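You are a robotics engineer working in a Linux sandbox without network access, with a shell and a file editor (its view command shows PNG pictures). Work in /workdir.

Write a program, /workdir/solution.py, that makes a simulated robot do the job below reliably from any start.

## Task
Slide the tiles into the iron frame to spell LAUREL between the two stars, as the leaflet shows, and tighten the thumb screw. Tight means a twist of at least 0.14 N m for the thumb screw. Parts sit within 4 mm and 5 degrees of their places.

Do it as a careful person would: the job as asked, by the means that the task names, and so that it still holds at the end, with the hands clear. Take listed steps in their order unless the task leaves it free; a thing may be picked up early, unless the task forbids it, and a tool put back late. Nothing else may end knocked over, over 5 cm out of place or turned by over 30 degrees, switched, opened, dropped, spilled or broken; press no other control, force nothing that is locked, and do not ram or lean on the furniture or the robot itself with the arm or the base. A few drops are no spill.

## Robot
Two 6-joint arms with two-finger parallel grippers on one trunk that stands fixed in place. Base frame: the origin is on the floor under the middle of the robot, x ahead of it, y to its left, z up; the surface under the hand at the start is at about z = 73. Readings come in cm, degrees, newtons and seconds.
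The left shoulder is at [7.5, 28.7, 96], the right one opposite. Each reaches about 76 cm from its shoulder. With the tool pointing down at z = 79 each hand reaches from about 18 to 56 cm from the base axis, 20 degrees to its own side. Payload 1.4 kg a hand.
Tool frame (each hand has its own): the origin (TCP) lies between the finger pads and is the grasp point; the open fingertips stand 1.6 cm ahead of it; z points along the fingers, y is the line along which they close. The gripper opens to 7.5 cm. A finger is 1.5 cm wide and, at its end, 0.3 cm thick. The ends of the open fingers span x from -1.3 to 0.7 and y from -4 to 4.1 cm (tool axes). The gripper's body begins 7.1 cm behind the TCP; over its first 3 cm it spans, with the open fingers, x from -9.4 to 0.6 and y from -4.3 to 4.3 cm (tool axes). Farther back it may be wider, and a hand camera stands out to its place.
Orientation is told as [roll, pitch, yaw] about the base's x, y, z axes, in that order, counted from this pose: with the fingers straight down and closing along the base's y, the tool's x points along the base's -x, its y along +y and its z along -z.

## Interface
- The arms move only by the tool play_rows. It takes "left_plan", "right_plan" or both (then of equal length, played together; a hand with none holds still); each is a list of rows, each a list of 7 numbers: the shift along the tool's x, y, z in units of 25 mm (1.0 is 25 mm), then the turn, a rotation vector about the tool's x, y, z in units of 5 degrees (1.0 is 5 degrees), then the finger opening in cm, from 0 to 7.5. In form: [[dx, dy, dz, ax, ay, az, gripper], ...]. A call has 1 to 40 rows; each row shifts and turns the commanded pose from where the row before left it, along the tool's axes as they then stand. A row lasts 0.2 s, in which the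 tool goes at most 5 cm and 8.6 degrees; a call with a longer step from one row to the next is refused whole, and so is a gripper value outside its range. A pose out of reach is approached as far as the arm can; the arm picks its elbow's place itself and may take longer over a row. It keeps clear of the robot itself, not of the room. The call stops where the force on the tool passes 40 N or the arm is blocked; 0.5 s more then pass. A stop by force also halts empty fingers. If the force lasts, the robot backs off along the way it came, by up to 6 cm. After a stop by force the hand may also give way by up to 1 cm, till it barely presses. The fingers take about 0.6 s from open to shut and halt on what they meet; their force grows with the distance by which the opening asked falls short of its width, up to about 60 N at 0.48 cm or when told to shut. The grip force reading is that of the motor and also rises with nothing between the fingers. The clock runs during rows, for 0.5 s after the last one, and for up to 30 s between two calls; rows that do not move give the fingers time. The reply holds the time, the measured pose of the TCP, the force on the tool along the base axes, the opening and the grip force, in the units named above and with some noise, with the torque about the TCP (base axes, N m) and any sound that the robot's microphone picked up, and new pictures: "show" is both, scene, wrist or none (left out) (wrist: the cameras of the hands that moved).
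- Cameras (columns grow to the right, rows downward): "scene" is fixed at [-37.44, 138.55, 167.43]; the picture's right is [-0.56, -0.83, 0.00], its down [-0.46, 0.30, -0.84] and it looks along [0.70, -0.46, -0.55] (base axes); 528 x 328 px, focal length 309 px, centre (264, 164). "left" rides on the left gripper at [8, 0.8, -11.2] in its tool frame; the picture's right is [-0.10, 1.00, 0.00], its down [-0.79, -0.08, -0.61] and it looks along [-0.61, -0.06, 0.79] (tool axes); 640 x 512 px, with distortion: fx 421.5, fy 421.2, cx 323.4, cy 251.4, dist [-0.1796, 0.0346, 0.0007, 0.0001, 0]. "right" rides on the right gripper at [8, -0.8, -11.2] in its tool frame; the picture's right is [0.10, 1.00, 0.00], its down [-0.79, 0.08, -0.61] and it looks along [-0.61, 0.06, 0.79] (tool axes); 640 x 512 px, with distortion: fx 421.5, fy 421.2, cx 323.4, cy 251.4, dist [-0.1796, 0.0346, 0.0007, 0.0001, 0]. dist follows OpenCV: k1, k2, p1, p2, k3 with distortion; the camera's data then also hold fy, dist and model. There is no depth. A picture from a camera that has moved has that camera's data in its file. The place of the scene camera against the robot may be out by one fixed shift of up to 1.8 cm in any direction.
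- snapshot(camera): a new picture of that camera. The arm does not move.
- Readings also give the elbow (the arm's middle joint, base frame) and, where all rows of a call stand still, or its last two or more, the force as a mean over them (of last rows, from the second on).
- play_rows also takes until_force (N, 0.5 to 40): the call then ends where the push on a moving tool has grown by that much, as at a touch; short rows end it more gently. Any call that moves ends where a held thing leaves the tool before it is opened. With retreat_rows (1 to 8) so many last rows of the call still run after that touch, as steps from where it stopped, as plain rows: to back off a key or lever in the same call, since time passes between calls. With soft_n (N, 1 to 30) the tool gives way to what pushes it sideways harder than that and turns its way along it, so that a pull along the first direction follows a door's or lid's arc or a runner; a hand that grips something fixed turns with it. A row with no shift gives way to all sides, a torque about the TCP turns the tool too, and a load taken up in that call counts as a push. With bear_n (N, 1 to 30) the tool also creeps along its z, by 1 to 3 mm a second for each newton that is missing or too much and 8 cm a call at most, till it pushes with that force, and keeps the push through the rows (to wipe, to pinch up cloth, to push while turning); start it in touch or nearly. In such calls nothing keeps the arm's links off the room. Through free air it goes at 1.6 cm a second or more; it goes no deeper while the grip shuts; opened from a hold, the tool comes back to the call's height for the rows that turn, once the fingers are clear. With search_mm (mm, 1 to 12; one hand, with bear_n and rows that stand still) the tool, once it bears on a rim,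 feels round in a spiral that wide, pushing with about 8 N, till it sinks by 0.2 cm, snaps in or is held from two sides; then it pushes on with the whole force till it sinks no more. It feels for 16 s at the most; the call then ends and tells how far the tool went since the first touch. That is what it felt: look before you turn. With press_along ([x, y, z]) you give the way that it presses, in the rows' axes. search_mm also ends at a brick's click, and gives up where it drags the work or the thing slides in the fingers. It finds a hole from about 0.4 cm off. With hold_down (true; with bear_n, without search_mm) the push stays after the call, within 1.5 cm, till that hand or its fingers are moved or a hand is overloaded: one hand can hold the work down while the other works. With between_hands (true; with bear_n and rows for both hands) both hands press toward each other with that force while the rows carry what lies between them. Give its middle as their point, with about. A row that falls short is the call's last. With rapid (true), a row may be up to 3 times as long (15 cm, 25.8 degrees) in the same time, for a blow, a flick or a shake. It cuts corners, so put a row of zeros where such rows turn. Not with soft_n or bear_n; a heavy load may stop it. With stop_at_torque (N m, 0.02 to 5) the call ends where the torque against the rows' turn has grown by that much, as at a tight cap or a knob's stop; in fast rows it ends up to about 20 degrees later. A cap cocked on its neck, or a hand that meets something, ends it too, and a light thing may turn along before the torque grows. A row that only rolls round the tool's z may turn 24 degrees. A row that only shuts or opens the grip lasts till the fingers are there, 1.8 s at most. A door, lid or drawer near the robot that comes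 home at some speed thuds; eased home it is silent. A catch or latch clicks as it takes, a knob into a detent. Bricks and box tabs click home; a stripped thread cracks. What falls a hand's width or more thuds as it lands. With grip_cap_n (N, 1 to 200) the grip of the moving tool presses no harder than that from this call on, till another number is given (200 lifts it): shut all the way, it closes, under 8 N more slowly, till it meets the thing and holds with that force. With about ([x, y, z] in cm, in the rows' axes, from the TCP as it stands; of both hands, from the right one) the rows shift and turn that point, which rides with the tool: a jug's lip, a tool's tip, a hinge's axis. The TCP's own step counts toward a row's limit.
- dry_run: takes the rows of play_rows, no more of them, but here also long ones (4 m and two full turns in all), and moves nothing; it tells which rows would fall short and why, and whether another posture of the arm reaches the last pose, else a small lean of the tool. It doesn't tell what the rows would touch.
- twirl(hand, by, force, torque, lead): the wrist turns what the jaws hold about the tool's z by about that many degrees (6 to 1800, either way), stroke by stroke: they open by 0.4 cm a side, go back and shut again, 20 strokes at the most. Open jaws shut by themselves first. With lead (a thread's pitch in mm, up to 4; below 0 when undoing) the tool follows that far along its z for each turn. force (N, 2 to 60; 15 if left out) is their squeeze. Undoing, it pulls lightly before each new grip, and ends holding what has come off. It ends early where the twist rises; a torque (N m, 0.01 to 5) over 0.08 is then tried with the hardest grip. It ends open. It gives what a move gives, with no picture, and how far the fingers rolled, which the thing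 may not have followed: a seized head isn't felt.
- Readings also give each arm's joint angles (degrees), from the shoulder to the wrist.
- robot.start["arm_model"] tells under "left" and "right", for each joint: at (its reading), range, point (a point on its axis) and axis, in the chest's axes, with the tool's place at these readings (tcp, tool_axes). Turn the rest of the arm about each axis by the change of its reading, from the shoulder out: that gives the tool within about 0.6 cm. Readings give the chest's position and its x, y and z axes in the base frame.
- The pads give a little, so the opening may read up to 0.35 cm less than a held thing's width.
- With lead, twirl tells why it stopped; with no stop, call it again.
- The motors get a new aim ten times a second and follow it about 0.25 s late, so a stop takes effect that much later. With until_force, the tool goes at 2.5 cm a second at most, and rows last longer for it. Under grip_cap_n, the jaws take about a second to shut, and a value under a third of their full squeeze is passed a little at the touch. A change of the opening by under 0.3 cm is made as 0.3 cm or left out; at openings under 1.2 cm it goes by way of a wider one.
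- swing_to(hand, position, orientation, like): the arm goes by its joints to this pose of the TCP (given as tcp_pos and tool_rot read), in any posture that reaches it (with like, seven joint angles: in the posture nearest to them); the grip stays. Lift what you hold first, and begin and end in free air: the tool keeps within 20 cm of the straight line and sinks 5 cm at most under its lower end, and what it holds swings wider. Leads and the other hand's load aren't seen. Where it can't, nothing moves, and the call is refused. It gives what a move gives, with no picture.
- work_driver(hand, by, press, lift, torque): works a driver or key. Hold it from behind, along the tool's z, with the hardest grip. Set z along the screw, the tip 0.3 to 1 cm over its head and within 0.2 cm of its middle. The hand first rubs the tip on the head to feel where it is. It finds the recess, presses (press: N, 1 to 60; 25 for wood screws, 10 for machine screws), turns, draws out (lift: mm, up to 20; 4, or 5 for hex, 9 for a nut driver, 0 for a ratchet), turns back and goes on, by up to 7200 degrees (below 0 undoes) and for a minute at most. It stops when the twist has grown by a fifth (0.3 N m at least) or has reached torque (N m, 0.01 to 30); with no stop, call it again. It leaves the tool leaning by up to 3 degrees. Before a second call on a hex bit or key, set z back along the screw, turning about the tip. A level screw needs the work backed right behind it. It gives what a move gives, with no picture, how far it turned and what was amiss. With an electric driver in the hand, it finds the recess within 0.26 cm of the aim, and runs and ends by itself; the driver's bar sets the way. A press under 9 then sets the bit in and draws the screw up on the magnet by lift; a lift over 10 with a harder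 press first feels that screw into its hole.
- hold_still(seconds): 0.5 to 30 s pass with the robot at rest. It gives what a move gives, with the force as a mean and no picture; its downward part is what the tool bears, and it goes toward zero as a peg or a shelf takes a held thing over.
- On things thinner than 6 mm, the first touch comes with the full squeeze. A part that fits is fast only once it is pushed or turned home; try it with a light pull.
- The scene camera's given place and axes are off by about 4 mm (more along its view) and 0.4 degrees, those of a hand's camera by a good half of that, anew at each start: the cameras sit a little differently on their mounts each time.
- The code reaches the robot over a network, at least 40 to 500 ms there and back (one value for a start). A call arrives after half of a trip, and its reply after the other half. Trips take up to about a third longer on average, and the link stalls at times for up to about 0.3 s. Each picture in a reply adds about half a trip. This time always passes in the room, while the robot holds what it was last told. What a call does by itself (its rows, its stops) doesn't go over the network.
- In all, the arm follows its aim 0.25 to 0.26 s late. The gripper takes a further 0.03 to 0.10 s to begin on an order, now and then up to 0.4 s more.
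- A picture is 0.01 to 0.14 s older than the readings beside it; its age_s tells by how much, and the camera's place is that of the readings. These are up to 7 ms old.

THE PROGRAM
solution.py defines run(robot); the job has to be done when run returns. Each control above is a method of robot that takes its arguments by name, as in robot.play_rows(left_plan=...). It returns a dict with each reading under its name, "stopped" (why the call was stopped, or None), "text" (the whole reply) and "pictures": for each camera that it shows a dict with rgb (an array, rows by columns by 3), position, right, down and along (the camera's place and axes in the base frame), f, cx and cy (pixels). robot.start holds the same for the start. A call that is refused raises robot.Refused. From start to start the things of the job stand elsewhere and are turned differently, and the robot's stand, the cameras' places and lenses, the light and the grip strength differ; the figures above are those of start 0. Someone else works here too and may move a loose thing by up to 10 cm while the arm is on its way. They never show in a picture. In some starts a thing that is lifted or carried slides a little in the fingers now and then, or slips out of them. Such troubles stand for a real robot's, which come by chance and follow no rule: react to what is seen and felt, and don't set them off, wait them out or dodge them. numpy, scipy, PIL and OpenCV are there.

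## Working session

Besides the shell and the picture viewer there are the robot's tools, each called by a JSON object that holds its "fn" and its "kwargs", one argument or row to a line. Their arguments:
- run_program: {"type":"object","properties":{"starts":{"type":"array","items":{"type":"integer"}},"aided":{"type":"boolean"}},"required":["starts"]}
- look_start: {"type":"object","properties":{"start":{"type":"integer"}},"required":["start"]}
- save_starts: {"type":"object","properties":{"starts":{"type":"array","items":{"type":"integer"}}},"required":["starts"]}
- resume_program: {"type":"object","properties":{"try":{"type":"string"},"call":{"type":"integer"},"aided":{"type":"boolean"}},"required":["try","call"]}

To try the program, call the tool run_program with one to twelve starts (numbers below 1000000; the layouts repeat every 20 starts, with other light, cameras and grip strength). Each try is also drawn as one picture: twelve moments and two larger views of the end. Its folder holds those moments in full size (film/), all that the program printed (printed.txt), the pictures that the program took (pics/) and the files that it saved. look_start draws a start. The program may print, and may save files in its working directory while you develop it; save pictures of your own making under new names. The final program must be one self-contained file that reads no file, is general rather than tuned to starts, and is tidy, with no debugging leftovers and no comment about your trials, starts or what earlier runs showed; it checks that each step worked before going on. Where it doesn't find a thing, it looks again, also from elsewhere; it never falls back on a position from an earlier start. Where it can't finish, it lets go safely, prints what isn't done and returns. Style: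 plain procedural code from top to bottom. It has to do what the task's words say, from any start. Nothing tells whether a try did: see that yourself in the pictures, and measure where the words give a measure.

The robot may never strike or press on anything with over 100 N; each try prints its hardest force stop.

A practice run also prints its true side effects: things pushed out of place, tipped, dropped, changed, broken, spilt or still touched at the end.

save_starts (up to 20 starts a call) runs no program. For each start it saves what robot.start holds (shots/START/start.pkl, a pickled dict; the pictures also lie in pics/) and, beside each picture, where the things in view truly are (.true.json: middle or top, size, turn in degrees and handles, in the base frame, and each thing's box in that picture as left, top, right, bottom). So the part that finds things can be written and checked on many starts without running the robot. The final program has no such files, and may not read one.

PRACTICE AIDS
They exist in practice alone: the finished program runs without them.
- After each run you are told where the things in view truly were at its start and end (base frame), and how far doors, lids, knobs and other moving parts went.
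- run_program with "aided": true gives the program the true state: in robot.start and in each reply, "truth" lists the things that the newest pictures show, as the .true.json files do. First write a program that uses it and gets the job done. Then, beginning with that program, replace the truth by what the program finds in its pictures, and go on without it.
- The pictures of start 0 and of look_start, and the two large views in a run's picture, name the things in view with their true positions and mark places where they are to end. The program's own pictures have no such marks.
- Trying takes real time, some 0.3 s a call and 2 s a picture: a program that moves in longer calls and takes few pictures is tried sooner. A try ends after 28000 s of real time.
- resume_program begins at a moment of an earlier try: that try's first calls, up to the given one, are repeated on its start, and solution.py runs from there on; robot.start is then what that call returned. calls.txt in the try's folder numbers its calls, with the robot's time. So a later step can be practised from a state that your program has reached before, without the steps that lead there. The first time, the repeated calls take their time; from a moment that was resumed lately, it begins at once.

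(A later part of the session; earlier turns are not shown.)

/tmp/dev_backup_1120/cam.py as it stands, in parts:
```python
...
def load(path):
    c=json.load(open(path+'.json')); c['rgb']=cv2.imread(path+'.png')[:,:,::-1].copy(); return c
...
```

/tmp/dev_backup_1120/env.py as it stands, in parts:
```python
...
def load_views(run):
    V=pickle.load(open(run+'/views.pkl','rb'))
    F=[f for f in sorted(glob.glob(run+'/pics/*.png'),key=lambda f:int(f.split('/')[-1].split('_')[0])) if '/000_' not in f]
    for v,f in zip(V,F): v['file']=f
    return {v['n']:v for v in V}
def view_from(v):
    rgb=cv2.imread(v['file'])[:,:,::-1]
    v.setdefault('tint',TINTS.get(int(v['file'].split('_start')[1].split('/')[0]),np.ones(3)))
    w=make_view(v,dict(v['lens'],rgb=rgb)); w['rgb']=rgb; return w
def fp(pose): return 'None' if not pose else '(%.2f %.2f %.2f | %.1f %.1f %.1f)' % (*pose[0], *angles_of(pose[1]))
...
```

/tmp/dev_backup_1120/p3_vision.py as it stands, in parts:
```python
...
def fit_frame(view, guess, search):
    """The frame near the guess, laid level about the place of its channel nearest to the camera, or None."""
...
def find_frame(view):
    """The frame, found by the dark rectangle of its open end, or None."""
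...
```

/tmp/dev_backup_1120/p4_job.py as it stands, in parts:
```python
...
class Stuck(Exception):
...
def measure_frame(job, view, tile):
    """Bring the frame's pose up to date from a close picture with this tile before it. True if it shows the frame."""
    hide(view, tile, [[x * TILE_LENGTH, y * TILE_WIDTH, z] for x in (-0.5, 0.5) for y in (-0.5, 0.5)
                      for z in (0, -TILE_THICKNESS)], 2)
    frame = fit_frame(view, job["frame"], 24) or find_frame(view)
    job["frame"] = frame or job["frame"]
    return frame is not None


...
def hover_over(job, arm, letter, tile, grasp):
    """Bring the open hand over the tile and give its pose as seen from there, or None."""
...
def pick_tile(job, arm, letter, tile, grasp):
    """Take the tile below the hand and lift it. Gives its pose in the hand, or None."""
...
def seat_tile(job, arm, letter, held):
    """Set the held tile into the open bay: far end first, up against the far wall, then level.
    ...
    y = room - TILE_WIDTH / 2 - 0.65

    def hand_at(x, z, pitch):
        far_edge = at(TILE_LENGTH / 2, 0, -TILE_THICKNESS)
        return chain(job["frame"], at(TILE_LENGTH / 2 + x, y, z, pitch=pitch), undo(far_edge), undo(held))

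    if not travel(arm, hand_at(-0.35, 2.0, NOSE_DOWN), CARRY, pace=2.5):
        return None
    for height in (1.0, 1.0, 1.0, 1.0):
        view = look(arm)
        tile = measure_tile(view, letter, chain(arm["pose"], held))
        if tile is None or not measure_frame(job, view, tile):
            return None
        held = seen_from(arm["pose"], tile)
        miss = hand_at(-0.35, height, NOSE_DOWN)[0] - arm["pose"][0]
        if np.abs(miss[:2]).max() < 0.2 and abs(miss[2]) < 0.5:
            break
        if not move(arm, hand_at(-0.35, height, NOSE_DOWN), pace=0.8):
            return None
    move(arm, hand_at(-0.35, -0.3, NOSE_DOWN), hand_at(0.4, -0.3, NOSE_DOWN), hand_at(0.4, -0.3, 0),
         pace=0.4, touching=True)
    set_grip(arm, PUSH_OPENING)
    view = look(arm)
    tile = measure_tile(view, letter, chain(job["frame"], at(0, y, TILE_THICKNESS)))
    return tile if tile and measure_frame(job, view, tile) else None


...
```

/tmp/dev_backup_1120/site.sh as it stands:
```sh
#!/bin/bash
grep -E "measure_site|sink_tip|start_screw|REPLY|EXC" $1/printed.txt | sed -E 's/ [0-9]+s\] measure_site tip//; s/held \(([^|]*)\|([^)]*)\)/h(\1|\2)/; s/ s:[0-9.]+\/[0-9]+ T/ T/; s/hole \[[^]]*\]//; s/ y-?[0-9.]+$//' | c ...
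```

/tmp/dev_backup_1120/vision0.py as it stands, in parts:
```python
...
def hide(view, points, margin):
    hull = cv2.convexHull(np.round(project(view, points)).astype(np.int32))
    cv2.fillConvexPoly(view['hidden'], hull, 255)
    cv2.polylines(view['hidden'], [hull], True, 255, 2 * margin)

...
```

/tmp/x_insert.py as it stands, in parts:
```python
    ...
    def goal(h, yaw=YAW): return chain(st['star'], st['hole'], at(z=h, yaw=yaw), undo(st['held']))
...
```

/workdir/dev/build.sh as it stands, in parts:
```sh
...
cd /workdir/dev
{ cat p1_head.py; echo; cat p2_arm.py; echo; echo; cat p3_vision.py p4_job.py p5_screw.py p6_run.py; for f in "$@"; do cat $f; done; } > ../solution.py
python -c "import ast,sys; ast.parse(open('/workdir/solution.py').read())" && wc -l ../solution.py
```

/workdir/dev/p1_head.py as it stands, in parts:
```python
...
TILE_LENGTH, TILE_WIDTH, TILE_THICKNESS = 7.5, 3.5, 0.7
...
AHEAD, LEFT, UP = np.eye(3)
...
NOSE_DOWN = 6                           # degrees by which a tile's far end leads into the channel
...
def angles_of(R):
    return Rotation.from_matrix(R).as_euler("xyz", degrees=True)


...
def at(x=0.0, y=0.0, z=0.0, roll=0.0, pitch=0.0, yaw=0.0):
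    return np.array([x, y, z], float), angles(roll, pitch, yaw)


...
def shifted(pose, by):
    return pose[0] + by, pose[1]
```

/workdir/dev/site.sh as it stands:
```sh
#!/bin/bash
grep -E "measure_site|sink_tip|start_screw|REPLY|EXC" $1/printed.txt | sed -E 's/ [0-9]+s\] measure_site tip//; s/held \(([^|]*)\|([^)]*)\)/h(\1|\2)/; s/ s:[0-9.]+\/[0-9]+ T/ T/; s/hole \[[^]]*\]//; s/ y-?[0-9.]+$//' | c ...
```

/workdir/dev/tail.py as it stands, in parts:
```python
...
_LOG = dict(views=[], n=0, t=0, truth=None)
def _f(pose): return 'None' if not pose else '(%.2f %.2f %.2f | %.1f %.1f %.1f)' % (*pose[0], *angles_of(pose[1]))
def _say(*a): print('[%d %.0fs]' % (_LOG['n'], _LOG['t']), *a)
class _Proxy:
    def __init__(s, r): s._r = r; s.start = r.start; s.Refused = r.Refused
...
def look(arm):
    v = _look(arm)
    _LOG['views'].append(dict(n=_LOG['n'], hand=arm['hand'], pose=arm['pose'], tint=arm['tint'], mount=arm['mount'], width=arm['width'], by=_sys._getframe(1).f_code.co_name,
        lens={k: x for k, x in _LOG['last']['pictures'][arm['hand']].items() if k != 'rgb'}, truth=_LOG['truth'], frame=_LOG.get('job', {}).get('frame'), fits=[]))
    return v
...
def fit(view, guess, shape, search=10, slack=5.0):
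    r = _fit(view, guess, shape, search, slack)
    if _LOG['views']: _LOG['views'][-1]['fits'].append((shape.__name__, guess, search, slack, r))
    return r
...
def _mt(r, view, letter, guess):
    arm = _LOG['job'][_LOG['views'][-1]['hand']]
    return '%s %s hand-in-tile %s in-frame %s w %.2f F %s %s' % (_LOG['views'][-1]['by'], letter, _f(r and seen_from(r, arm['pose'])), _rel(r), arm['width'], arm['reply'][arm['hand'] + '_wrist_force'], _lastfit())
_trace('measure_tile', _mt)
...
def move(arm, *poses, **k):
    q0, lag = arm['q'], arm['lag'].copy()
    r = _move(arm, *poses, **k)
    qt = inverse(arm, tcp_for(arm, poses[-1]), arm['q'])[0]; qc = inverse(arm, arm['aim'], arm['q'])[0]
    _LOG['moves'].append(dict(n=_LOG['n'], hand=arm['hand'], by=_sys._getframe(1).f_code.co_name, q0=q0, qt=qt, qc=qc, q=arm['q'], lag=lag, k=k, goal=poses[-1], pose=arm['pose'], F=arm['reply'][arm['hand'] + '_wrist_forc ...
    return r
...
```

View /workdir/runs/034_start41/film.png

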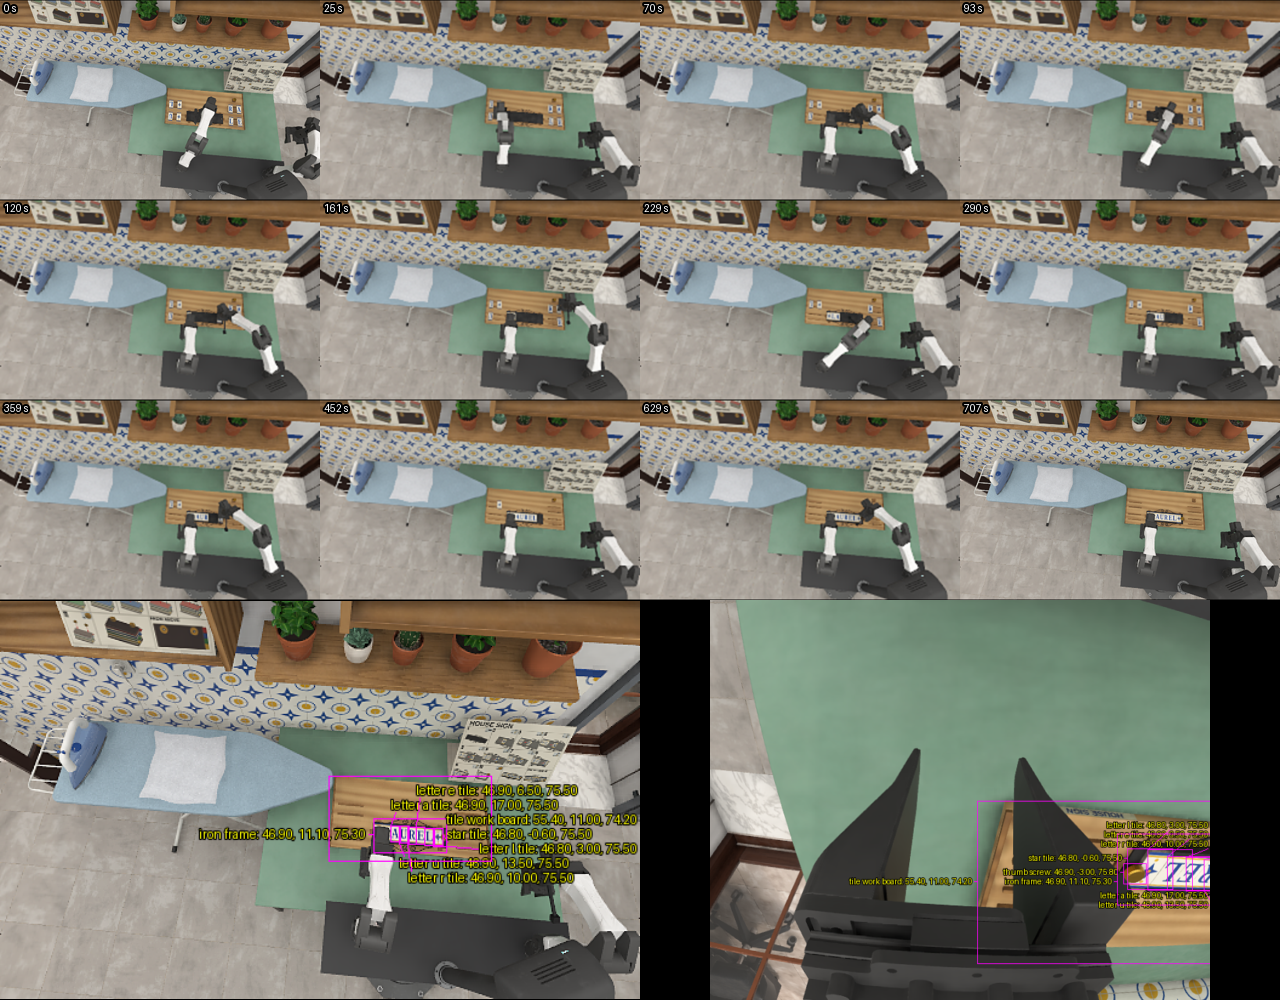

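```bash
cd /workdir && awk -F'[][ ]' '$2>=266 && $2<=380' runs/034_start43/printed.txt | grep -v "^Done" | sed -E 's/hand-in-tile/H/; s/in-frame/F/' | cut -c1-215
```

```text
[268 496s] measure_tile hover_over * H (-2.01 -0.44 2.98 | 0.7 -22.4 -2.3) F (-13.19 10.44 -1.53 | -0.1 0.3 0.5) w 5.51 F [0.2, -1.3, 1.4] t:0.97/126
[268 496s] measure_tile hover_over * H (-2.01 -0.44 2.98 | 0.7 -22.4 -2.3) F (-13.15 10.45 -1.49 | -0.0 0.2 0.5) w 5.51 F [0.2, -1.3, 1.4] t:0.97/126 t:0.96/125
[270 499s] measure_tile pick_tile * H (-0.44 0.43 -0.02 | 0.4 -22.3 -0.1) F (-12.95 10.32 -1.47 | -0.0 -0.1 0.2) w 5.51 F [-2.4, -1.3, 2.4] t:0.98/127
[272 500s] measure_tile pick_tile * H (-0.34 0.44 -0.21 | 0.6 -22.4 -0.3) F (-12.95 10.32 -1.48 | -0.0 -0.1 0.1) w 5.51 F [-1.1, 0.8, -0.2] t:0.97/126
[274 502s] measure_tile pick_tile * H (-0.36 0.34 -0.21 | 0.4 -22.3 -0.2) F (-13.01 10.40 -1.41 | 0.0 -0.1 0.3) w 5.51 F [0.3, 0.5, -0.8] t:0.98/127
[278 508s] measure_tile pick_tile * H (-0.38 -0.02 -0.18 | 0.2 -22.3 -0.2) F (-12.71 11.08 2.79 | 0.2 -0.1 0.3) w 3.41 F [0.3, 0.0, -1.7] t:0.92/92
[280 511s] measure_tile seat_tile * H (-0.33 -0.02 -0.22 | 0.2 -22.6 -0.2) F (0.01 2.59 3.11 | 0.1 6.3 0.1) w 3.41 F [-2.9, -1.6, 0.8] t:0.94/93
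[282 513s] measure_tile seat_tile * H (-0.33 -0.02 -0.22 | 0.3 -22.6 -0.2) F (0.21 2.86 2.36 | 0.4 5.6 -0.0) w 3.41 F [0.2, 0.1, 0.3] t:0.96/95
[284 514s] measure_tile seat_tile * H (-0.33 -0.02 -0.22 | 0.2 -22.6 -0.2) F (0.27 2.78 2.29 | 0.4 5.4 0.1) w 3.41 F [-0.2, 1.1, -1.3] t:0.95/94
[286 516s] measure_tile seat_tile * H (-0.33 -0.02 -0.22 | 0.3 -22.6 -0.1) F (0.14 2.79 2.29 | 0.2 5.6 -0.1) w 3.41 F [0.8, -0.3, -0.7] t:0.98/97
[290 522s] measure_tile seat_tile * H (-0.38 -0.05 -0.20 | 0.8 -20.1 -0.2) F (1.04 2.96 0.94 | 0.0 -3.6 -0.4) w 4.39 F [2.8, 0.6, -0.2] t:0.95/123
[290 522s] LOST * w 4.39
[294 528s] scan right bend [ 0.01 -0.37 -0.  ] tiles *(48.0 -5.9 76.2 1) frame (47.16 -9.05 75.35 | 0.0 0.0 1.6) screw [ 65.4  -20.66  76.  ]
[294 528s] insert_tile * -> False
[296 532s] measure_tile hover_over * H (-1.98 0.67 3.19 | 1.1 -21.6 -0.4) F (1.16 2.82 0.84 | -0.1 -3.4 -0.8) w 5.56 F [-1.0, 0.1, 1.2] t:0.95/123
[298 534s] measure_tile pick_tile * H (-0.33 0.37 -0.10 | 0.4 -22.2 0.2) F (1.04 2.86 1.07 | -0.1 -3.6 -0.8) w 5.56 F [0.5, -0.7, -0.6] t:0.93/121
[300 536s] measure_tile pick_tile * H (-0.15 0.33 -0.12 | 0.5 -22.9 -0.7) F (1.00 2.97 1.08 | -0.1 -3.7 -0.7) w 5.56 F [1.2, 0.9, -0.8] t:0.98/128
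[302 538s] measure_tile pick_tile * H (-0.21 0.38 -0.11 | 0.9 -22.7 -0.5) F (0.99 2.98 1.09 | -0.2 -3.6 -0.7) w 5.56 F [1.5, 0.4, -0.7] t:0.95/123
[306 543s] measure_tile pick_tile * H (-0.32 -0.02 -0.08 | 0.2 -22.8 -0.5) F (1.13 3.37 2.79 | 0.0 -3.6 -0.2) w 3.41 F [1.7, 1.1, -0.8] t:0.92/93
[308 544s] measure_tile seat_tile * H (-0.31 -0.02 -0.09 | 0.2 -23.0 -0.4) F (-0.29 2.50 2.94 | -0.1 6.2 -0.1) w 3.41 F [-1.7, -1.4, 0.9] t:0.97/98
[310 546s] measure_tile seat_tile * H (-0.31 -0.02 -0.09 | 0.2 -22.9 -0.4) F (0.23 2.80 2.43 | 0.3 5.2 -0.1) w 3.41 F [-0.5, 0.3, 0.9] t:0.97/98
[312 547s] measure_tile seat_tile * H (-0.31 -0.02 -0.09 | 0.2 -22.9 -0.3) F (-0.02 2.66 2.37 | 0.3 5.8 -0.1) w 3.41 F [0.2, -0.6, -0.5] t:0.94/95
[314 549s] measure_tile seat_tile * H (-0.30 -0.02 -0.09 | 0.3 -23.0 -0.4) F (0.13 2.75 2.42 | 0.2 5.4 -0.0) w 3.41 F [1.2, 0.2, -0.3] t:0.94/95
[318 556s] measure_tile seat_tile * H (-0.33 -0.07 -0.04 | 1.2 -20.7 -0.6) F (1.02 2.88 0.91 | 0.0 -3.6 -0.3) w 4.39 F [1.7, 1.6, 0.1] t:0.98/128
[318 556s] LOST * w 4.39
[322 562s] scan right bend [ 0.01 -0.37 -0.  ] tiles *(48.1 -6.0 76.4 1) frame (47.16 -9.07 75.38 | 0.0 0.0 1.6) screw [ 65.4  -20.66  76.  ]
[322 562s] insert_tile * -> False
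[324 565s] measure_tile hover_over * H (-1.71 0.62 3.34 | 1.5 -22.1 -0.5) F (1.22 2.65 0.82 | -0.2 -3.5 -0.9) w 5.54 F [-0.3, 0.0, 0.5] t:0.95/123
[326 568s] measure_tile pick_tile * H (-0.70 0.22 -0.07 | -0.1 -22.0 0.1) F (1.02 2.73 0.97 | -0.1 -3.5 -0.6) w 5.51 F [-3.3, -1.7, 1.9] t:0.98/127
[328 569s] measure_tile pick_tile * H (-0.68 0.23 -0.08 | 0.2 -21.9 0.3) F (1.05 2.70 0.97 | -0.1 -3.6 -0.7) w 5.51 F [-0.8, 0.5, 2.8] t:0.96/125
[330 571s] measure_tile pick_tile * H (-0.67 0.23 -0.11 | 0.3 -21.9 0.0) F (1.05 2.74 1.00 | -0.1 -3.6 -0.7) w 5.51 F [-0.2, 0.8, 4.2] t:0.96/125
[334 576s] measure_tile pick_tile * H (-0.31 -0.01 -0.09 | 0.9 -22.5 -1.8) F (1.17 3.17 2.89 | -0.2 -3.6 0.8) w 3.41 F [2.2, 1.1, -2.5] t:0.95/96
[336 577s] measure_tile seat_tile * H (-0.30 -0.02 -0.10 | 0.9 -22.6 -1.9) F (-0.26 2.36 2.75 | -0.0 6.3 -0.2) w 3.41 F [-3.3, -1.5, 0.4] t:0.96/96
[338 579s] measure_tile seat_tile * H (-0.31 -0.02 -0.10 | 0.9 -22.6 -1.8) F (0.30 2.82 2.32 | 0.4 5.3 -0.2) w 3.41 F [0.3, -0.2, 0.8] t:0.95/95
[340 580s] measure_tile seat_tile * H (-0.33 -0.02 -0.08 | 0.7 -22.5 -1.9) F (0.39 2.75 2.48 | 0.7 5.1 0.1) w 3.41 F [1.6, 1.5, 0.0] t:0.98/98
[342 582s] measure_tile seat_tile * H (-0.30 -0.02 -0.10 | 1.0 -22.6 -1.8) F (0.03 2.59 2.33 | 0.1 5.8 -0.2) w 3.41 F [1.4, 0.7, -0.7] t:0.95/96
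[346 588s] measure_tile seat_tile * H (-0.35 -0.07 -0.01 | 2.1 -20.1 -2.2) F (1.17 2.94 0.90 | -0.1 -3.7 -0.2) w 4.42 F [1.3, 1.0, -1.2] t:0.99/129
[346 588s] LOST * w 4.42
[350 594s] scan right bend [ 0.01 -0.37 -0.  ] tiles L(46.9 -2.0 76.0 3) *(48.1 -5.7 76.2 2) frame (47.20 -9.06 75.35 | 0.0 0.0 1.6) screw [ 65.4  -20.66  76.  ]
[350 594s] insert_tile * -> False
[352 598s] measure_tile hover_over * H (-1.63 0.67 3.14 | 1.7 -22.4 -0.3) F (1.25 2.84 0.85 | -0.2 -3.6 -0.4) w 5.64 F [-0.7, -0.1, 0.8] t:0.97/126
[354 600s] measure_tile pick_tile * H (-0.66 0.26 -0.07 | 0.5 -22.0 0.1) F (1.06 2.99 0.98 | -0.1 -3.6 -0.2) w 5.64 F [-2.1, -1.4, 1.8] t:0.95/123
[356 602s] measure_tile pick_tile * H (-0.52 0.30 -0.08 | 0.5 -22.1 -0.2) F (1.09 2.94 0.98 | -0.2 -3.7 -0.3) w 5.64 F [0.5, 1.2, 0.8] t:0.97/126
[358 603s] measure_tile pick_tile * H (-0.26 0.35 -0.11 | 0.7 -22.8 -0.2) F (1.02 3.01 0.99 | -0.2 -3.6 -0.3) w 5.64 F [0.4, 0.7, 0.8] t:0.94/122
[362 608s] measure_tile pick_tile * H (-0.27 -0.01 -0.10 | 1.3 -22.8 -2.4) F (0.73 3.26 2.79 | -0.8 -3.2 1.3) w 3.41 F [-0.5, 0.1, -2.3] t:0.95/95
[364 610s] measure_tile seat_tile * H (-0.25 -0.01 -0.12 | 1.2 -23.0 -2.5) F (-0.54 2.32 2.90 | -0.2 6.8 -0.1) w 3.41 F [-1.8, -1.2, -0.9] t:0.95/94
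[366 612s] measure_tile seat_tile * H (-0.25 -0.01 -0.12 | 1.2 -23.0 -2.4) F (0.13 2.76 2.31 | 0.4 5.4 -0.0) w 3.41 F [0.6, -0.6, 0.9] t:0.96/96
[368 613s] measure_tile seat_tile * H (-0.25 -0.01 -0.12 | 1.2 -23.0 -2.4) F (-0.10 2.56 2.34 | 0.1 5.8 0.2) w 3.41 F [-0.4, 0.8, -0.3] t:0.96/96
[371 618s] measure_tile seat_tile * H (0.07 0.15 -0.08 | 2.0 -22.9 -2.7) F (0.15 2.58 0.76 | -0.1 -0.3 0.1) w 4.42 F [1.3, 0.5, -0.8] t:0.98/127
[374 622s] measure_tile push_home * H (-1.24 0.35 0.09 | 15.3 -21.3 -0.3) F (0.02 4.04 0.59 | -0.1 -0.6 0.1) w 4.42 F [-1.7, -3.5, 1.9] f:0.73/111 t:0.93/101
[374 622s] measure_channel right y 3.66 exp 3.60 tip [-1.04  1.89  0.24] frame (47.26 -8.74 75.22 | 0.0 0.0 1.9) f:0.73/111 t:0.93/101
[375 624s] insert_tile * -> True
[375 624s] SAVED
[377 629s] find_screw [ 64.6  -19.08  76.92] tilt 3 head 95 (0, 0):4.92 (90, 225):4.62 (90, 45):4.62 (51, 210):4.61 s:0.73/66 T[64.4, -19.0, 76.1] t0 y-90.0
[379 636s] find_screw [ 64.49 -18.85  76.92] tilt 4 head -45 (0, 0):10.18 (51, 180):9.52 (90, 285):9.48 (25, 168):9.46 s:0.76/68 T[64.4, -19.0, 76.1] t0 y-90.0
```

```bash
cd /workdir && cat dev/fits.py dev/crops.py dev/env.py; awk -F'[][ ]' '($2>=30 && $2<=60)' runs/034_start53/printed.txt | sed -E 's/hand-in-tile/H/; s/in-frame/F/' | cut -c1-215
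```

```text
import sys
exec(open('/workdir/dev/env.py').read())
V=load_views('/workdir/runs/'+sys.argv[1]); ims=[]
for n in map(int,sys.argv[2:]):
    v=V[n]; w=view_from(v)
    im=small(w,[(f[4][0],globals()[f[0]]) for f in v['fits']],1)
    ims.append(cv2.resize(im[90:440,110:460],None,fx=1.3,fy=1.3,interpolation=cv2.INTER_CUBIC)); cv2.putText(ims[-1],str(n),(5,20),0,0.7,(0,255,255),2)
    print(n,v['file'][-14:],v['by'],[(f[0],fp(f[1]),fp(f[4][0]),round(f[4][1],2)) for f in v['fits'] if f[0]!='screw_shape'])
while len(ims)%3 and len(ims)>3: ims.append(ims[0]*0)
cv2.imwrite('/tmp/m.png',np.vstack([np.hstack(ims[i:i+3]) for i in range(0,len(ims),3)]))
import sys
exec(open('/workdir/dev/env.py').read())
V=load_views('/workdir/runs/'+sys.argv[1]); ims=[]
for n in map(int,sys.argv[2:]):
    v=V[n]; w=view_from(v)
    im=small(w,[(f[4][0],globals()[f[0]]) for f in v['fits'] if f[0]=='screw_shape'][-1:],1)
    ims.append(cv2.resize(im[190:420,170:430],None,fx=1.4,fy=1.4,interpolation=cv2.INTER_CUBIC)); cv2.putText(ims[-1],str(n),(5,20),0,0.7,(0,255,255),2)
while len(ims)%4 and len(ims)>4: ims.append(ims[0]*0)
cv2.imwrite('/tmp/m.png',np.vstack([np.hstack(ims[i:i+4]) for i in range(0,len(ims),4)]))
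import sys,pickle,time,json,glob; sys.path.insert(0,'/workdir/dev')
import os
src=''.join(open(f'/workdir/dev/{f}.py').read() for f in ('p1_head','p2_arm','p3_vision','p4_job','p5_screw','p6_run') if os.path.exists(f'/workdir/dev/{f}.py'))
exec(src)
np.set_printoptions(precision=2,suppress=True,linewidth=170)
class Fake:
    class Refused(Exception): pass
    def swing_to(s,**k): return s.start
    def snapshot(s,camera): return s.cur
def fake(st):
    rb=Fake(); rb.start=pickle.load(open(f'/workdir/shots/{st}/start.pkl','rb'))
    return rb,{h:new_arm(rb,h) for h in ('left','right')}
def overlay(view,rgb,items):
    im=np.ascontiguousarray(rgb[:,:,::-1]).copy()
    s=4; im=cv2.resize(im,None,fx=s,fy=s,interpolation=cv2.INTER_CUBIC)
    for pose,shape in items:
        e=shape(pose[1].T@(view['pose'][0]-pose[0])); px=project(view,pose[0]+e[:,:3]@pose[1].T)
        for u,ok in zip(px,visible(view,px)): cv2.circle(im,tuple(np.round((u+.5)*s-.5).astype(int)),2,(0,255,0) if ok else (0,0,255),-1)
    return im
def load_views(run):
    V=pickle.load(open(run+'/views.pkl','rb'))
    F=[f for f in sorted(glob.glob(run+'/pics/*.png'),key=lambda f:int(f.split('/')[-1].split('_')[0])) if '/000_' not in f]
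    for v,f in zip(V,F): v['file']=f
    return {v['n']:v for v in V}
def view_from(v):
    rgb=cv2.imread(v['file'])[:,:,::-1]
    v.setdefault('tint',TINTS.get(int(v['file'].split('_start')[1].split('/')[0]),np.ones(3)))
    w=make_view(v,dict(v['lens'],rgb=rgb)); w['rgb']=rgb; return w
def fp(pose): return 'None' if not pose else '(%.2f %.2f %.2f | %.1f %.1f %.1f)' % (*pose[0], *angles_of(pose[1]))
def small(view,items,s=1.0):
    im=np.ascontiguousarray(view['rgb'][:,:,::-1]).copy(); im=((im/255.)**0.7*255).astype(np.uint8)
    for pose,shape in items:
        e=shape(pose[1].T@(view['pose'][0]-pose[0])); px=project(view,pose[0]+e[:,:3]@pose[1].T)
        for u,ok in zip(px,visible(view,px)):
            if ok: cv2.circle(im,tuple(np.round(u*16).astype(int)),14,(0,255,0),-1,cv2.LINE_AA,4)
    return cv2.resize(im[::-1,::-1],None,fx=s,fy=s)
TINTS={0:np.array([1.04,1,.96]),1:np.array([1.02,1,.98]),12:np.array([1.07,1.02,.91])}
[30 54s] measure_tile pick_tile * H (-1.41 0.07 -0.55 | 0.1 -21.2 0.0) F (-12.36 6.56 -1.04 | -0.9 -1.2 46.9) w 5.49 F [-1.7, -2.6, 2.0] t:0.98/127
[32 55s] measure_tile pick_tile * H (-1.39 0.07 -0.55 | -0.0 -20.8 0.2) F (-12.26 6.47 -1.05 | -0.7 -1.2 46.9) w 5.49 F [-2.6, -2.4, 3.6] t:0.98/128
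[36 61s] measure_tile pick_tile * H (-0.91 -0.03 -0.43 | 0.3 -21.8 -0.3) F (-12.20 6.63 3.16 | -0.7 -1.2 47.1) w 3.39 F [0.1, -0.3, -2.0] t:0.98/90
[38 65s] measure_tile seat_tile * H (-0.83 -0.02 -0.49 | 0.4 -22.0 -0.4) F (-0.58 2.94 2.85 | -0.2 6.4 0.1) w 3.39 F [-1.3, -1.3, 0.7] t:0.87/80
[38 65s] measure_frame FAILED t:0.87/80 f:0.50/75
[38 65s] LOST * w 3.39
[39 68s] REPLY play_rows stopped in row 11 (right hand): the force on the tool changed by as much as was asked; the commanded pose now lies on the row's line, as far along as the tool got 
[44 74s] find_screw [ 71.71 -12.24  71.97] tilt 47 head 124  t:0.90/117 t:0.97/126 t:0.98/127 s:0.94/47 T[64.4, -14.0, 76.1] t0 y-90.0
[44 74s] scan right bend [ 0.06 -0.07  0.  ] tiles U(46.1 39.3 75.7 176) L(56.8 38.9 75.7 179) A(55.8 -16.3 76.4 6) *(44.6 0.1 76.7 5) L(45.9 -8.9 76.4 2) E(46.6 -15.9 76.1 8) frame (47.21 -2.67 75.10 | 0.0 0.0 5.3)
[44 74s] insert_tile * -> False
[46 79s] measure_tile hover_over * H (-2.45 0.85 3.12 | 0.6 -20.8 -0.2) F (-1.97 2.11 1.25 | -0.2 4.0 -0.3) w 5.49 F [-0.6, 1.0, 0.3] t:0.93/121
[48 82s] measure_tile pick_tile * H (-0.63 0.28 -0.20 | 0.3 -22.0 0.0) F (-2.06 2.95 1.00 | -0.2 3.8 0.5) w 5.49 F [-3.0, -3.1, 0.1] t:0.89/116
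[50 83s] measure_tile pick_tile * H (-0.86 -0.08 -0.83 | -0.0 -21.8 0.0) F (-2.07 2.96 1.08 | -0.3 3.7 0.4) w 5.49 F [0.1, -0.1, 0.3] t:0.92/120
[52 84s] measure_tile pick_tile * H (-0.81 -0.00 -0.48 | -0.1 -21.7 -0.1) F (-2.13 3.09 1.05 | -0.2 3.7 0.6) w 5.49 F [-0.3, -0.6, 0.0] t:0.93/121
[55 88s] measure_tile pick_tile * H (-0.84 -0.02 -0.45 | -0.2 -21.7 -0.3) F (-2.16 2.98 2.62 | -0.3 4.2 0.5) w 3.39 F [1.3, 0.4, -1.2] t:0.97/89
[57 90s] measure_tile seat_tile * H (-0.83 -0.02 -0.45 | -0.1 -21.7 -0.2) F (-0.41 2.89 2.95 | -0.4 6.5 0.1) w 3.39 F [0.7, -0.3, -0.4] t:0.93/86
[59 92s] measure_tile seat_tile * H (-0.82 -0.02 -0.46 | -0.1 -21.7 -0.2) F (-0.19 2.97 2.27 | 0.0 5.9 -0.1) w 3.39 F [1.0, 0.7, -0.5] t:0.93/86
```

```bash
cd /workdir && python dev/fits.py 034_start53 38 193 312 | cut -c1-400; python - <<'EOF'
import pickle,numpy as np
np.set_printoptions(precision=2,suppress=True,linewidth=200)
M=pickle.load(open('/workdir/runs/034_start43/moves.pkl','rb'))
for m in M:
    if 279<=m['n']<=289 or 307<=m['n']<=317:
        print(m['n'],m['by'],'want',m['qt']-m['q0'],'got',m['q']-m['q0'],'cmd-q',m['qc']-m['q'],'err',m['pose'][0]-m['goal'][0],'lag',m['lag'][:,:3].ravel())
EOF
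```

```text
38 /047_right.png seat_tile [('tile_shape', '(45.00 -0.83 77.72 | -0.1 6.2 5.3)', '(44.92 -0.84 77.79 | -0.2 6.4 5.2)', np.float64(0.87)), ('frame_shape', '(45.76 -3.72 74.94 | 0.0 0.0 5.1)', '(46.70 -3.86 74.72 | -0.6 -8.4 3.9)', np.float64(0.5))]
193 /229_right.png seat_tile [('tile_shape', '(44.92 -0.66 77.75 | -0.2 6.0 4.9)', '(44.89 -0.66 77.78 | -0.2 6.1 4.9)', np.float64(0.97)), ('frame_shape', '(45.34 -3.58 74.86 | 0.0 0.0 5.1)', '(46.19 -3.49 74.74 | -0.3 -7.7 3.6)', np.float64(0.48))]
312 /357_right.png study_screw []
279 travel want [-20.86  11.39 -21.59  11.11  -8.82 -19.38] got [-20.93  12.1  -22.87  11.63  -8.97 -19.45] cmd-q [-0.32  0.04  1.38 -0.76 -0.19 -0.63] err [ 0.3   0.14 -0.01] lag [-0.4  -0.82  0.11  0.02  0.75  0.62]
281 seat_tile want [ 0.07  0.14  2.37 -2.71  0.31  0.09] got [ 0.15  0.7   0.72 -2.14  0.15  0.24] cmd-q [-0.07  0.04  2.28 -1.57  0.4  -0.07] err [0.47 0.42 0.27] lag [-0.38 -0.82  0.26  0.02  0.6   0.62]
283 seat_tile want [-0.01 -0.56  1.59 -0.55  0.08 -0.18] got [ 0.03 -0.06  0.22 -0.37  0.05 -0.2 ] cmd-q [-0.22 -1.32  2.14 -1.33  0.27 -0.67] err [0.51 0.34 0.2 ] lag [-0.38 -0.82  0.26  0.02  0.46  0.77]
285 seat_tile want [-0.01 -0.49  1.23 -0.04  0.04  0.04] got [ 0.11 -0.02 -0.09  0.36  0.05  0.24] cmd-q [-0.3  -1.29  2.1  -1.18 -0.04 -0.5 ] err [0.39 0.35 0.2 ] lag [-0.38 -0.82  0.26  0.02  0.46  0.77]
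287 seat_tile want [-0.07 -0.58  1.45 -0.44 -0.04 -0.21] got [-0.2  -0.07  0.29 -0.31 -0.18 -0.01] cmd-q [-0.25 -1.32  1.93 -1.32  0.11 -0.88] err [0.47 0.22 0.11] lag [-0.38 -0.82  0.26  0.02  0.46  0.77]
288 seat_tile want [  0.91  -1.9    9.08 -11.92   3.15  -0.3 ] got [  1.01  -1.79   7.38 -11.37   3.13   0.05] cmd-q [-0.07 -0.93  2.47 -1.77  0.26 -0.26] err [0.69 0.54 0.65] lag [-0.38 -0.82  0.26  0.02  0.46  0.77]
307 travel want [-2.1   3.28 -8.59 13.58 -5.26 -0.66] got [-2.03  3.5  -8.62 13.45 -5.24 -0.55] cmd-q [-0.44  0.26  0.83 -0.55 -0.33 -0.86] err [-0.02  0.05 -0.16] lag [-0.38 -1.17  0.8  -0.01  0.49  0.92]
309 seat_tile want [-0.08  0.27  1.31 -1.81  0.04 -0.08] got [ 0.05  0.45  0.23 -1.72  0.18  0.09] cmd-q [-0.52  0.25  2.01 -1.53 -0.16 -0.95] err [0.48 0.36 0.34] lag [-0.39 -1.17  0.81 -0.01  0.43  0.92]
311 seat_tile want [-0.11 -0.04  0.83  0.07 -0.18 -0.14] got [-0.09  0.03  0.03  0.46 -0.31 -0.01] cmd-q [-0.41 -0.46  1.71 -1.04 -0.19 -0.9 ] err [0.23 0.21 0.28] lag [-0.39 -1.17  0.81 -0.01  0.39  0.92]
313 seat_tile want [-0.03 -0.13  0.9  -0.43  0.15 -0.11] got [ 0.1  -0.01 -0.07 -0.21  0.3   0.06] cmd-q [-0.33 -1.29  1.89 -1.69  0.14 -0.94] err [0.38 0.3  0.33] lag [-0.39 -1.17  0.81 -0.01  0.39  0.92]
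315 seat_tile want [-0.1  -0.2   0.97 -0.18 -0.21 -0.19] got [-0.11 -0.04  0.06 -0.29 -0.08 -0.34] cmd-q [-0.37 -1.33  1.83 -1.36 -0.42 -0.62] err [0.52 0.23 0.29] lag [-0.39 -1.17  0.81 -0.01  0.39  0.92]
316 seat_tile want [  0.81  -1.56   8.86 -11.71   2.89   0.04] got [  0.91  -1.96   8.33 -12.46   3.02   0.32] cmd-q [-0.11 -0.76  1.45 -0.72  0.13 -0.22] err [0.69 0.49 0.64] lag [-0.39 -1.17  0.81 -0.01  0.39  0.92]
```

View /tmp/m.png

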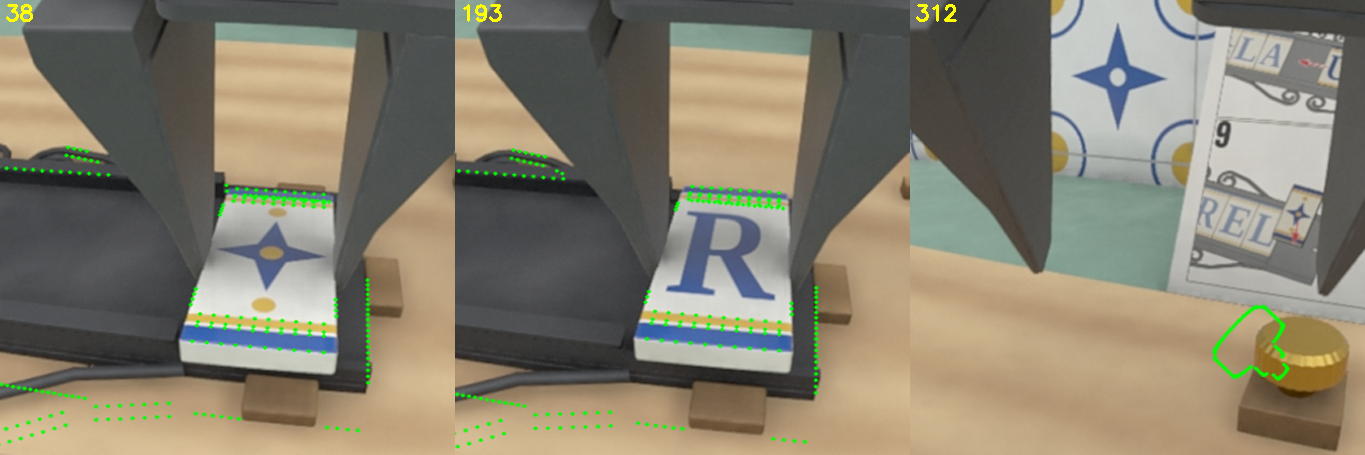

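```bash
cd /workdir && grep -E "measure_site|sink_tip|start_screw|fasten|find_screw|cheapest|grip_screw w|pick_screw|REPLY" runs/034_start56/printed.txt | awk -F'[][ ]' '$2>=270 && $2<=375' | sed -E 's/ [0-9]+s\] measure_site tip//; s/held \(([^|]*)\|([^)]*)\)/h(\1|\2)/; s/hole \[[^]]*\]//; s/ y-?[0-9.]+$//; s/\([0-9]+, [0-9]+\):[-0-9.]+ //g' | cut -c1-160; python - <<'EOF'
exec(open('/workdir/dev/env.py').read())
V=load_views('/workdir/runs/034_start53')
for n in (38,193):
    v=V[n]; w=view_from(v)
    tile=v['fits'][0][4][0]; guess=v['fits'][1][1]
    hide(w, tile, [[x * TILE_LENGTH, y * TILE_WIDTH, z] for x in (-0.5, 0.5) for y in (-0.5, 0.5) for z in (0, -TILE_THICKNESS)], 2)
    for s in (24,40,60):
        t=time.time(); r=fit(w,guess,frame_shape,s,2.0); print(n,s,fp(r[0]),r[1:],time.time()-t)
    for dx in (-1.5,1.5):
        r=fit(w,shifted(guess,dx*AHEAD),frame_shape,24,2.0); print(n,'dx',dx,fp(r[0]),r[1:])
EOF
grep -n "scan right" runs/034_start53/printed.txt | sed -E 's/tiles.*frame/frame/' | cut -c1-150
```

```text
[271 513s] grip_screw w 2.66 grip 46.7
[273 514s] fit_screw pick_screw [ 64.53 -14.15  78.37] tilt 2 head 5 in hand [0.49 0.03 0.3 ] [38. -1.] w 2.66 s:0.92/86 T[64.0, -14.1, 77.6] t1
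[275 [-1.3  -1.83  1.66] h(0.52 0.03 0.26 | 0.1 37.1 0.0)  Fz -2.1 s:0.91/86 s:0.91/138 T[46.8, -5.3, 78.0] t1
[277 [-0.64 -0.57  0.9 ] h(0.56 0.04 0.20 | -0.3 37.1 0.0)  Fz 0.2 s:0.84/78 s:0.96/119 T[46.7, -4.0, 77.2] t1
[279 [-0.38 -0.12  0.48] h(0.57 0.03 0.18 | 0.0 37.4 0.0)  Fz -0.3 s:0.76/71 s:0.96/101 T[46.6, -3.5, 76.8] t0
[281 [-0.19 -0.09  0.29] h(0.59 0.03 0.14 | 0.2 36.4 0.0)  Fz -0.2 s:0.85/78 s:0.97/97 T[46.7, -3.4, 76.7] t0
[283 [-0.02  0.01  0.41] h(0.57 0.02 0.18 | 0.5 36.8 0.0)  Fz -0.4 s:0.85/78 s:0.90/95 T[46.9, -3.2, 76.8] t0
[285 [ 0.58 -0.03  0.23] h(0.56 0.03 0.20 | 0.4 25.8 -0.1)  Fz 0.1 s:0.92/77 s:0.95/98 T[47.2, -3.0, 76.5] t13
[285 526s] sink_tip -> False
[287 [-1.28 -1.25  1.77] h(0.53 0.03 0.24 | 0.1 25.9 -0.1)  Fz 0.3 s:0.84/69 s:0.98/124 T[46.5, -4.8, 78.0] t2
[289 [-0.43 -1.01  1.  ] h(0.56 0.02 0.19 | -0.3 25.5 -0.1)  Fz 0.8 s:0.85/71 s:0.97/117 T[47.0, -4.2, 77.3] t2
[291 [-0.71 -0.11  0.47] h(0.51 0.03 0.27 | 0.2 26.6 -0.1)  Fz -0.7 s:0.84/71 s:0.97/91 T[46.5, -3.5, 76.7] t1
[293 [ 0.21 -0.07  0.47] h(0.55 0.03 0.21 | -0.4 25.6 -0.1)  Fz -0.5 s:0.89/73 s:0.96/99 T[47.1, -3.0, 76.8] t2
[293 534s] sink_tip -> False
[295 [-1.19 -1.24  1.61] h(0.56 0.02 0.20 | -0.1 25.7 -0.1)  Fz -1.0 s:0.84/69 s:0.98/121 T[46.5, -4.8, 77.9] t1
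[297 [-0.51 -0.82  1.14] h(0.55 0.03 0.21 | -0.6 25.7 -0.1)  Fz 0.8 s:0.88/72 s:0.97/113 T[46.9, -4.1, 77.4] t2
[299 [-0.41 -0.31  0.66] h(0.53 0.02 0.24 | -0.6 26.1 -0.1)  Fz -0.4 s:0.81/68 s:0.90/89 T[46.7, -3.5, 76.9] t2
[301 [-0.1  -0.04  0.39] h(0.59 0.04 0.14 | 0.2 25.3 -0.1)  Fz -0.1 s:0.79/64 s:0.97/91 T[46.8, -3.2, 76.7] t1
[303 [-0.25 -0.05  0.28] h(0.52 0.04 0.25 | -0.1 26.5 -0.1)  Fz 0.6 s:0.78/66 s:0.97/93 T[46.8, -3.2, 76.6] t1
[305 [ 0.17 -0.04  0.22] h(0.49 0.02 0.31 | -0.6 17.7 -0.0)  Fz 1.5 s:0.78/63 s:0.92/85 T[47.1, -3.0, 76.4] t12
[305 543s] sink_tip -> False
[307 [-0.99 -1.17  1.73] h(0.55 0.02 0.22 | -0.0 15.4 -0.0)  Fz 0.0 s:0.89/72 s:0.96/108 T[46.7, -4.6, 78.1] t4
[307 546s] start_screw -> False
[307 546s] cheapest_pose (33.39 -22.16 74.01 | -0.0 12.0 16.0) cost 1
[317 566s] fasten_screw -> False
[319 572s] find_screw [ 34.72 -21.62  74.68] tilt 46 head 14 s:0.74/77 T[34.2, -21.9, 73.9] t51
[321 580s] find_screw [ 34.64 -21.89  74.33] tilt 48 head 21 s:0.76/78 T[34.2, -21.9, 73.9] t51
[323 585s] find_screw [ 34.81 -21.75  74.49] tilt 47 head 18 s:0.72/76 T[34.2, -21.9, 73.9] t51
[323 585s] cheapest_pose (34.26 -21.91 74.21 | 0.0 12.0 16.0) cost 5
[328 594s] grip_screw w 2.66 grip 46.7
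[330 596s] fit_screw pick_screw [ 35.01 -21.61  78.8 ] tilt 52 head 18 in hand [0.39 0.02 0.36] [41.  1.] w 2.66 s:0.87/82 T[34.3, -21.8, 78.1] t50
[332 [-1.31 -1.6   1.64] h(0.39 0.03 0.36 | -1.7 40.1 -0.1)  Fz -0.2 s:0.87/82 s:0.88/134 T[46.6, -5.2, 78.0] t1
[334 [-0.92 -0.73  0.7 ] h(0.40 0.02 0.36 | -1.9 40.4 -0.1)  Fz 1.0 s:0.80/77 s:0.94/117 T[46.5, -4.2, 77.0] t0
[336 [-0.3  -0.19  0.53] h(0.41 0.02 0.34 | -1.6 40.2 -0.1)  Fz 1.0 s:0.80/76 s:0.93/110 T[46.7, -3.4, 76.8] t1
[338 [-0.1   0.02  0.36] h(0.45 0.02 0.28 | -1.4 39.9 -0.1)  Fz -0.1 s:0.86/81 s:0.97/105 T[46.7, -3.2, 76.7] t1
[340 [-0.04  0.07  0.11] h(0.44 0.02 0.29 | -1.2 39.8 -0.0)  Fz 0.5 s:0.82/78 s:0.96/96 T[46.7, -3.2, 76.5] t0
[342 [0.14 0.05 0.03] h(0.38 0.02 0.34 | -1.2 39.2 -0.0)  Fz 0.3 s:0.73/69 s:0.98/98 T[46.9, -3.1, 76.4] t1
[344 [ 0.11  0.04 -0.08] h(0.41 0.02 0.32 | -0.9 39.9 -0.1)  Fz 2.4 s:0.71/67 s:0.98/93 T[46.9, -3.2, 76.2] t0
[344 608s] sink_tip -> True
[346 615s] start_screw -> True
[359 636s] grip_screw w 2.66 grip 47.9
[366 653s] grip_screw w 2.66 grip 46.4
[371 668s] grip_screw w 2.66 grip 47.7
38 24 (46.70 -3.86 74.72 | -0.6 -8.4 3.9) (np.float64(0.5), np.int64(75)) 0.0454404354095459
38 40 (47.20 -3.67 75.50 | -0.3 -2.0 4.3) (np.float64(0.538961038961039), np.int64(83)) 0.1109926700592041
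38 60 (47.20 -3.67 75.50 | -0.3 -2.0 4.3) (np.float64(0.538961038961039), np.int64(83)) 0.19239139556884766
38 dx -1.5 (44.11 -3.68 76.72 | -0.9 -2.5 3.4) (np.float64(0.35294117647058826), np.int64(48))
38 dx 1.5 (47.29 -3.69 75.31 | -0.4 -0.5 4.4) (np.float64(0.7887323943661971), np.int64(112))
193 24 (46.19 -3.49 74.74 | -0.3 -7.7 3.6) (np.float64(0.477124183006536), np.int64(73)) 0.03977465629577637
193 40 (46.19 -3.49 74.74 | -0.3 -7.7 3.6) (np.float64(0.477124183006536), np.int64(73)) 0.0815267562866211
193 60 (47.07 -3.30 75.11 | 0.4 0.0 4.7) (np.float64(0.7910447761194029), np.int64(106)) 0.1640477180480957
193 dx -1.5 (43.29 -3.43 76.14 | -0.5 -2.9 4.6) (np.float64(0.2052980132450331), np.int64(31))
193 dx 1.5 (47.05 -3.32 75.14 | 0.3 0.1 4.8) (np.float64(0.7985074626865671), np.int64(107))
6:[11 15s] scan right bend [ 0.06 -0.07  0.  ] frame (45.76 -3.72 74.94 | 0.0 0.0 5.1) screw [ 64.8 -11.7  76. ]
22:[44 74s] scan right bend [ 0.06 -0.07  0.  ] frame (47.21 -2.67 75.10 | 0.0 0.0 5.3) screw [ 65.85 -10.16  76.  ]
99:[180 332s] scan right bend [ 0.38  0.73 -0.01] frame (45.34 -3.58 74.86 | 0.0 0.0 5.1) screw [ 63.75 -11.74  76.  ]
111:[199 368s] scan right bend [ 0.72  0.47 -0.  ] frame (46.99 -2.37 74.85 | 0.0 0.0 5.5) screw [65.25 -9.72 76.  ]
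173:[314 574s] scan right bend [ 0.51  0.28 -0.  ] frame (47.32 -3.74 75.25 | 0.0 0.0 4.5) screw [ 65.4  -12.68  76.  ]
```

```bash
cd /workdir/dev && python - <<'EOF'
s = open('p4_job.py').read()
s = s.replace('''    frame = fit_frame(view, job["frame"], 24) or find_frame(view)
''', '''    guesses = [shifted(job["frame"], [x, y, 0]) for y in (0, 1.5, -1.5) for x in (0, 1.5, -1.5)]
    frame = next(filter(None, (fit_frame(view, guess, 24) for guess in guesses)), None) or find_frame(view)
''')
s = s.replace('''    for height in (1.0, 1.0, 1.0, 1.0):
        view = look(arm)''', '''    lead = np.zeros(3)                  # makes up for what the arm keeps falling short by
    for attempt in range(5):
        view = look(arm)''')
s = s.replace('''        miss = hand_at(-0.35, height, NOSE_DOWN)[0] - arm["pose"][0]
        if np.abs(miss[:2]).max() < 0.2 and abs(miss[2]) < 0.5:
            break
        if not move(arm, hand_at(-0.35, height, NOSE_DOWN), pace=0.8):
            return None
    move(arm, hand_at(-0.35, -0.3, NOSE_DOWN), hand_at(0.4, -0.3, NOSE_DOWN), hand_at(0.4, -0.3, 0),
         pace=0.4, touching=True)
''', '''        goal = hand_at(-0.35, 1.0, NOSE_DOWN)
        miss = goal[0] - arm["pose"][0]
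        if np.abs(miss[:2]).max() < 0.2 and abs(miss[2]) < 0.5:
            break
        if attempt > 0:
            lead = np.clip(lead + 0.7 * miss, -0.6, 0.6)
        if not move(arm, shifted(goal, lead), pace=0.8):
            return None
    way = hand_at(-0.35, -0.3, NOSE_DOWN), hand_at(0.4, -0.3, NOSE_DOWN), hand_at(0.4, -0.3, 0)
    move(arm, *(shifted(pose, lead) for pose in way), pace=0.4, touching=True)
''')
open('p4_job.py', 'w').write(s)
s = open('tail.py').read()
s = s.replace("def _say(*a): print('[%d %.0fs]' % (_LOG['n'], _LOG['t']), *a)", "def _say(*a):\n    with open('log.txt', 'a') as f: print('[%d %.0fs]' % (_LOG['n'], _LOG['t']), *a, file=f)")
open('tail.py', 'w').write(s)
EOF
cat > anom.sh <<'EOF'
#!/bin/bash
for d in "$@"; do echo "== $d"; cat $d/log.txt $d/printed.txt | grep -E "LOST|sink_tip -> False|screw -> False|REPLY|REFUSED|FAILED|EXCEPTION|Not done|calibrate_camera False|hover_over.*None|y None|pick_tile.*None|seat_tile.*None|grip_screw None|site tip None" | grep -v -E "torque grew|as much as was asked" | cut -c1-${W:-130}; done
EOF
sed -i 's#/printed.txt#/log.txt#' site.sh
python - <<'EOF'
# how do the extra guesses do on recorded close pictures, with the guess put off on purpose?
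exec(open('/workdir/dev/env.py').read())
rng=np.random.default_rng(0); errs=[]; fails=0
for run in ('034_start53','034_start43','034_start56','034_start52'):
    V=load_views('/workdir/runs/'+run)
    vs=[v for v in V.values() if v['by']=='seat_tile' and len(v['fits'])==2 and v['fits'][1][4][1]>0.7]
    for v in vs[::3]:
        w=view_from(v); tile=v['fits'][0][4][0]; true=v['fits'][1][4][0]
        true=at(*true[0],yaw=angles_of(true[1])[2])
        job=dict(frame=shifted(true,np.r_[rng.uniform(-2,2,2),rng.uniform(-.5,.5)]))
        if measure_frame(job,w,tile): errs.append(np.r_[job['frame'][0]-true[0],angles_of(job['frame'][1])[2]-angles_of(true[1])[2]])
        else: fails+=1
errs=np.array(errs); print(len(errs),fails); print(np.sort(np.abs(errs),0)[[len(errs)//2,-5,-4,-3,-2,-1]])
EOF
```

```text
41 0
[[0.   0.01 0.01 0.02]
 [0.19 0.07 0.37 0.18]
 [0.2  0.08 0.4  0.24]
 [0.2  0.08 0.4  2.01]
 [0.2  0.09 0.57 2.11]
 [0.21 0.11 0.61 2.16]]
```

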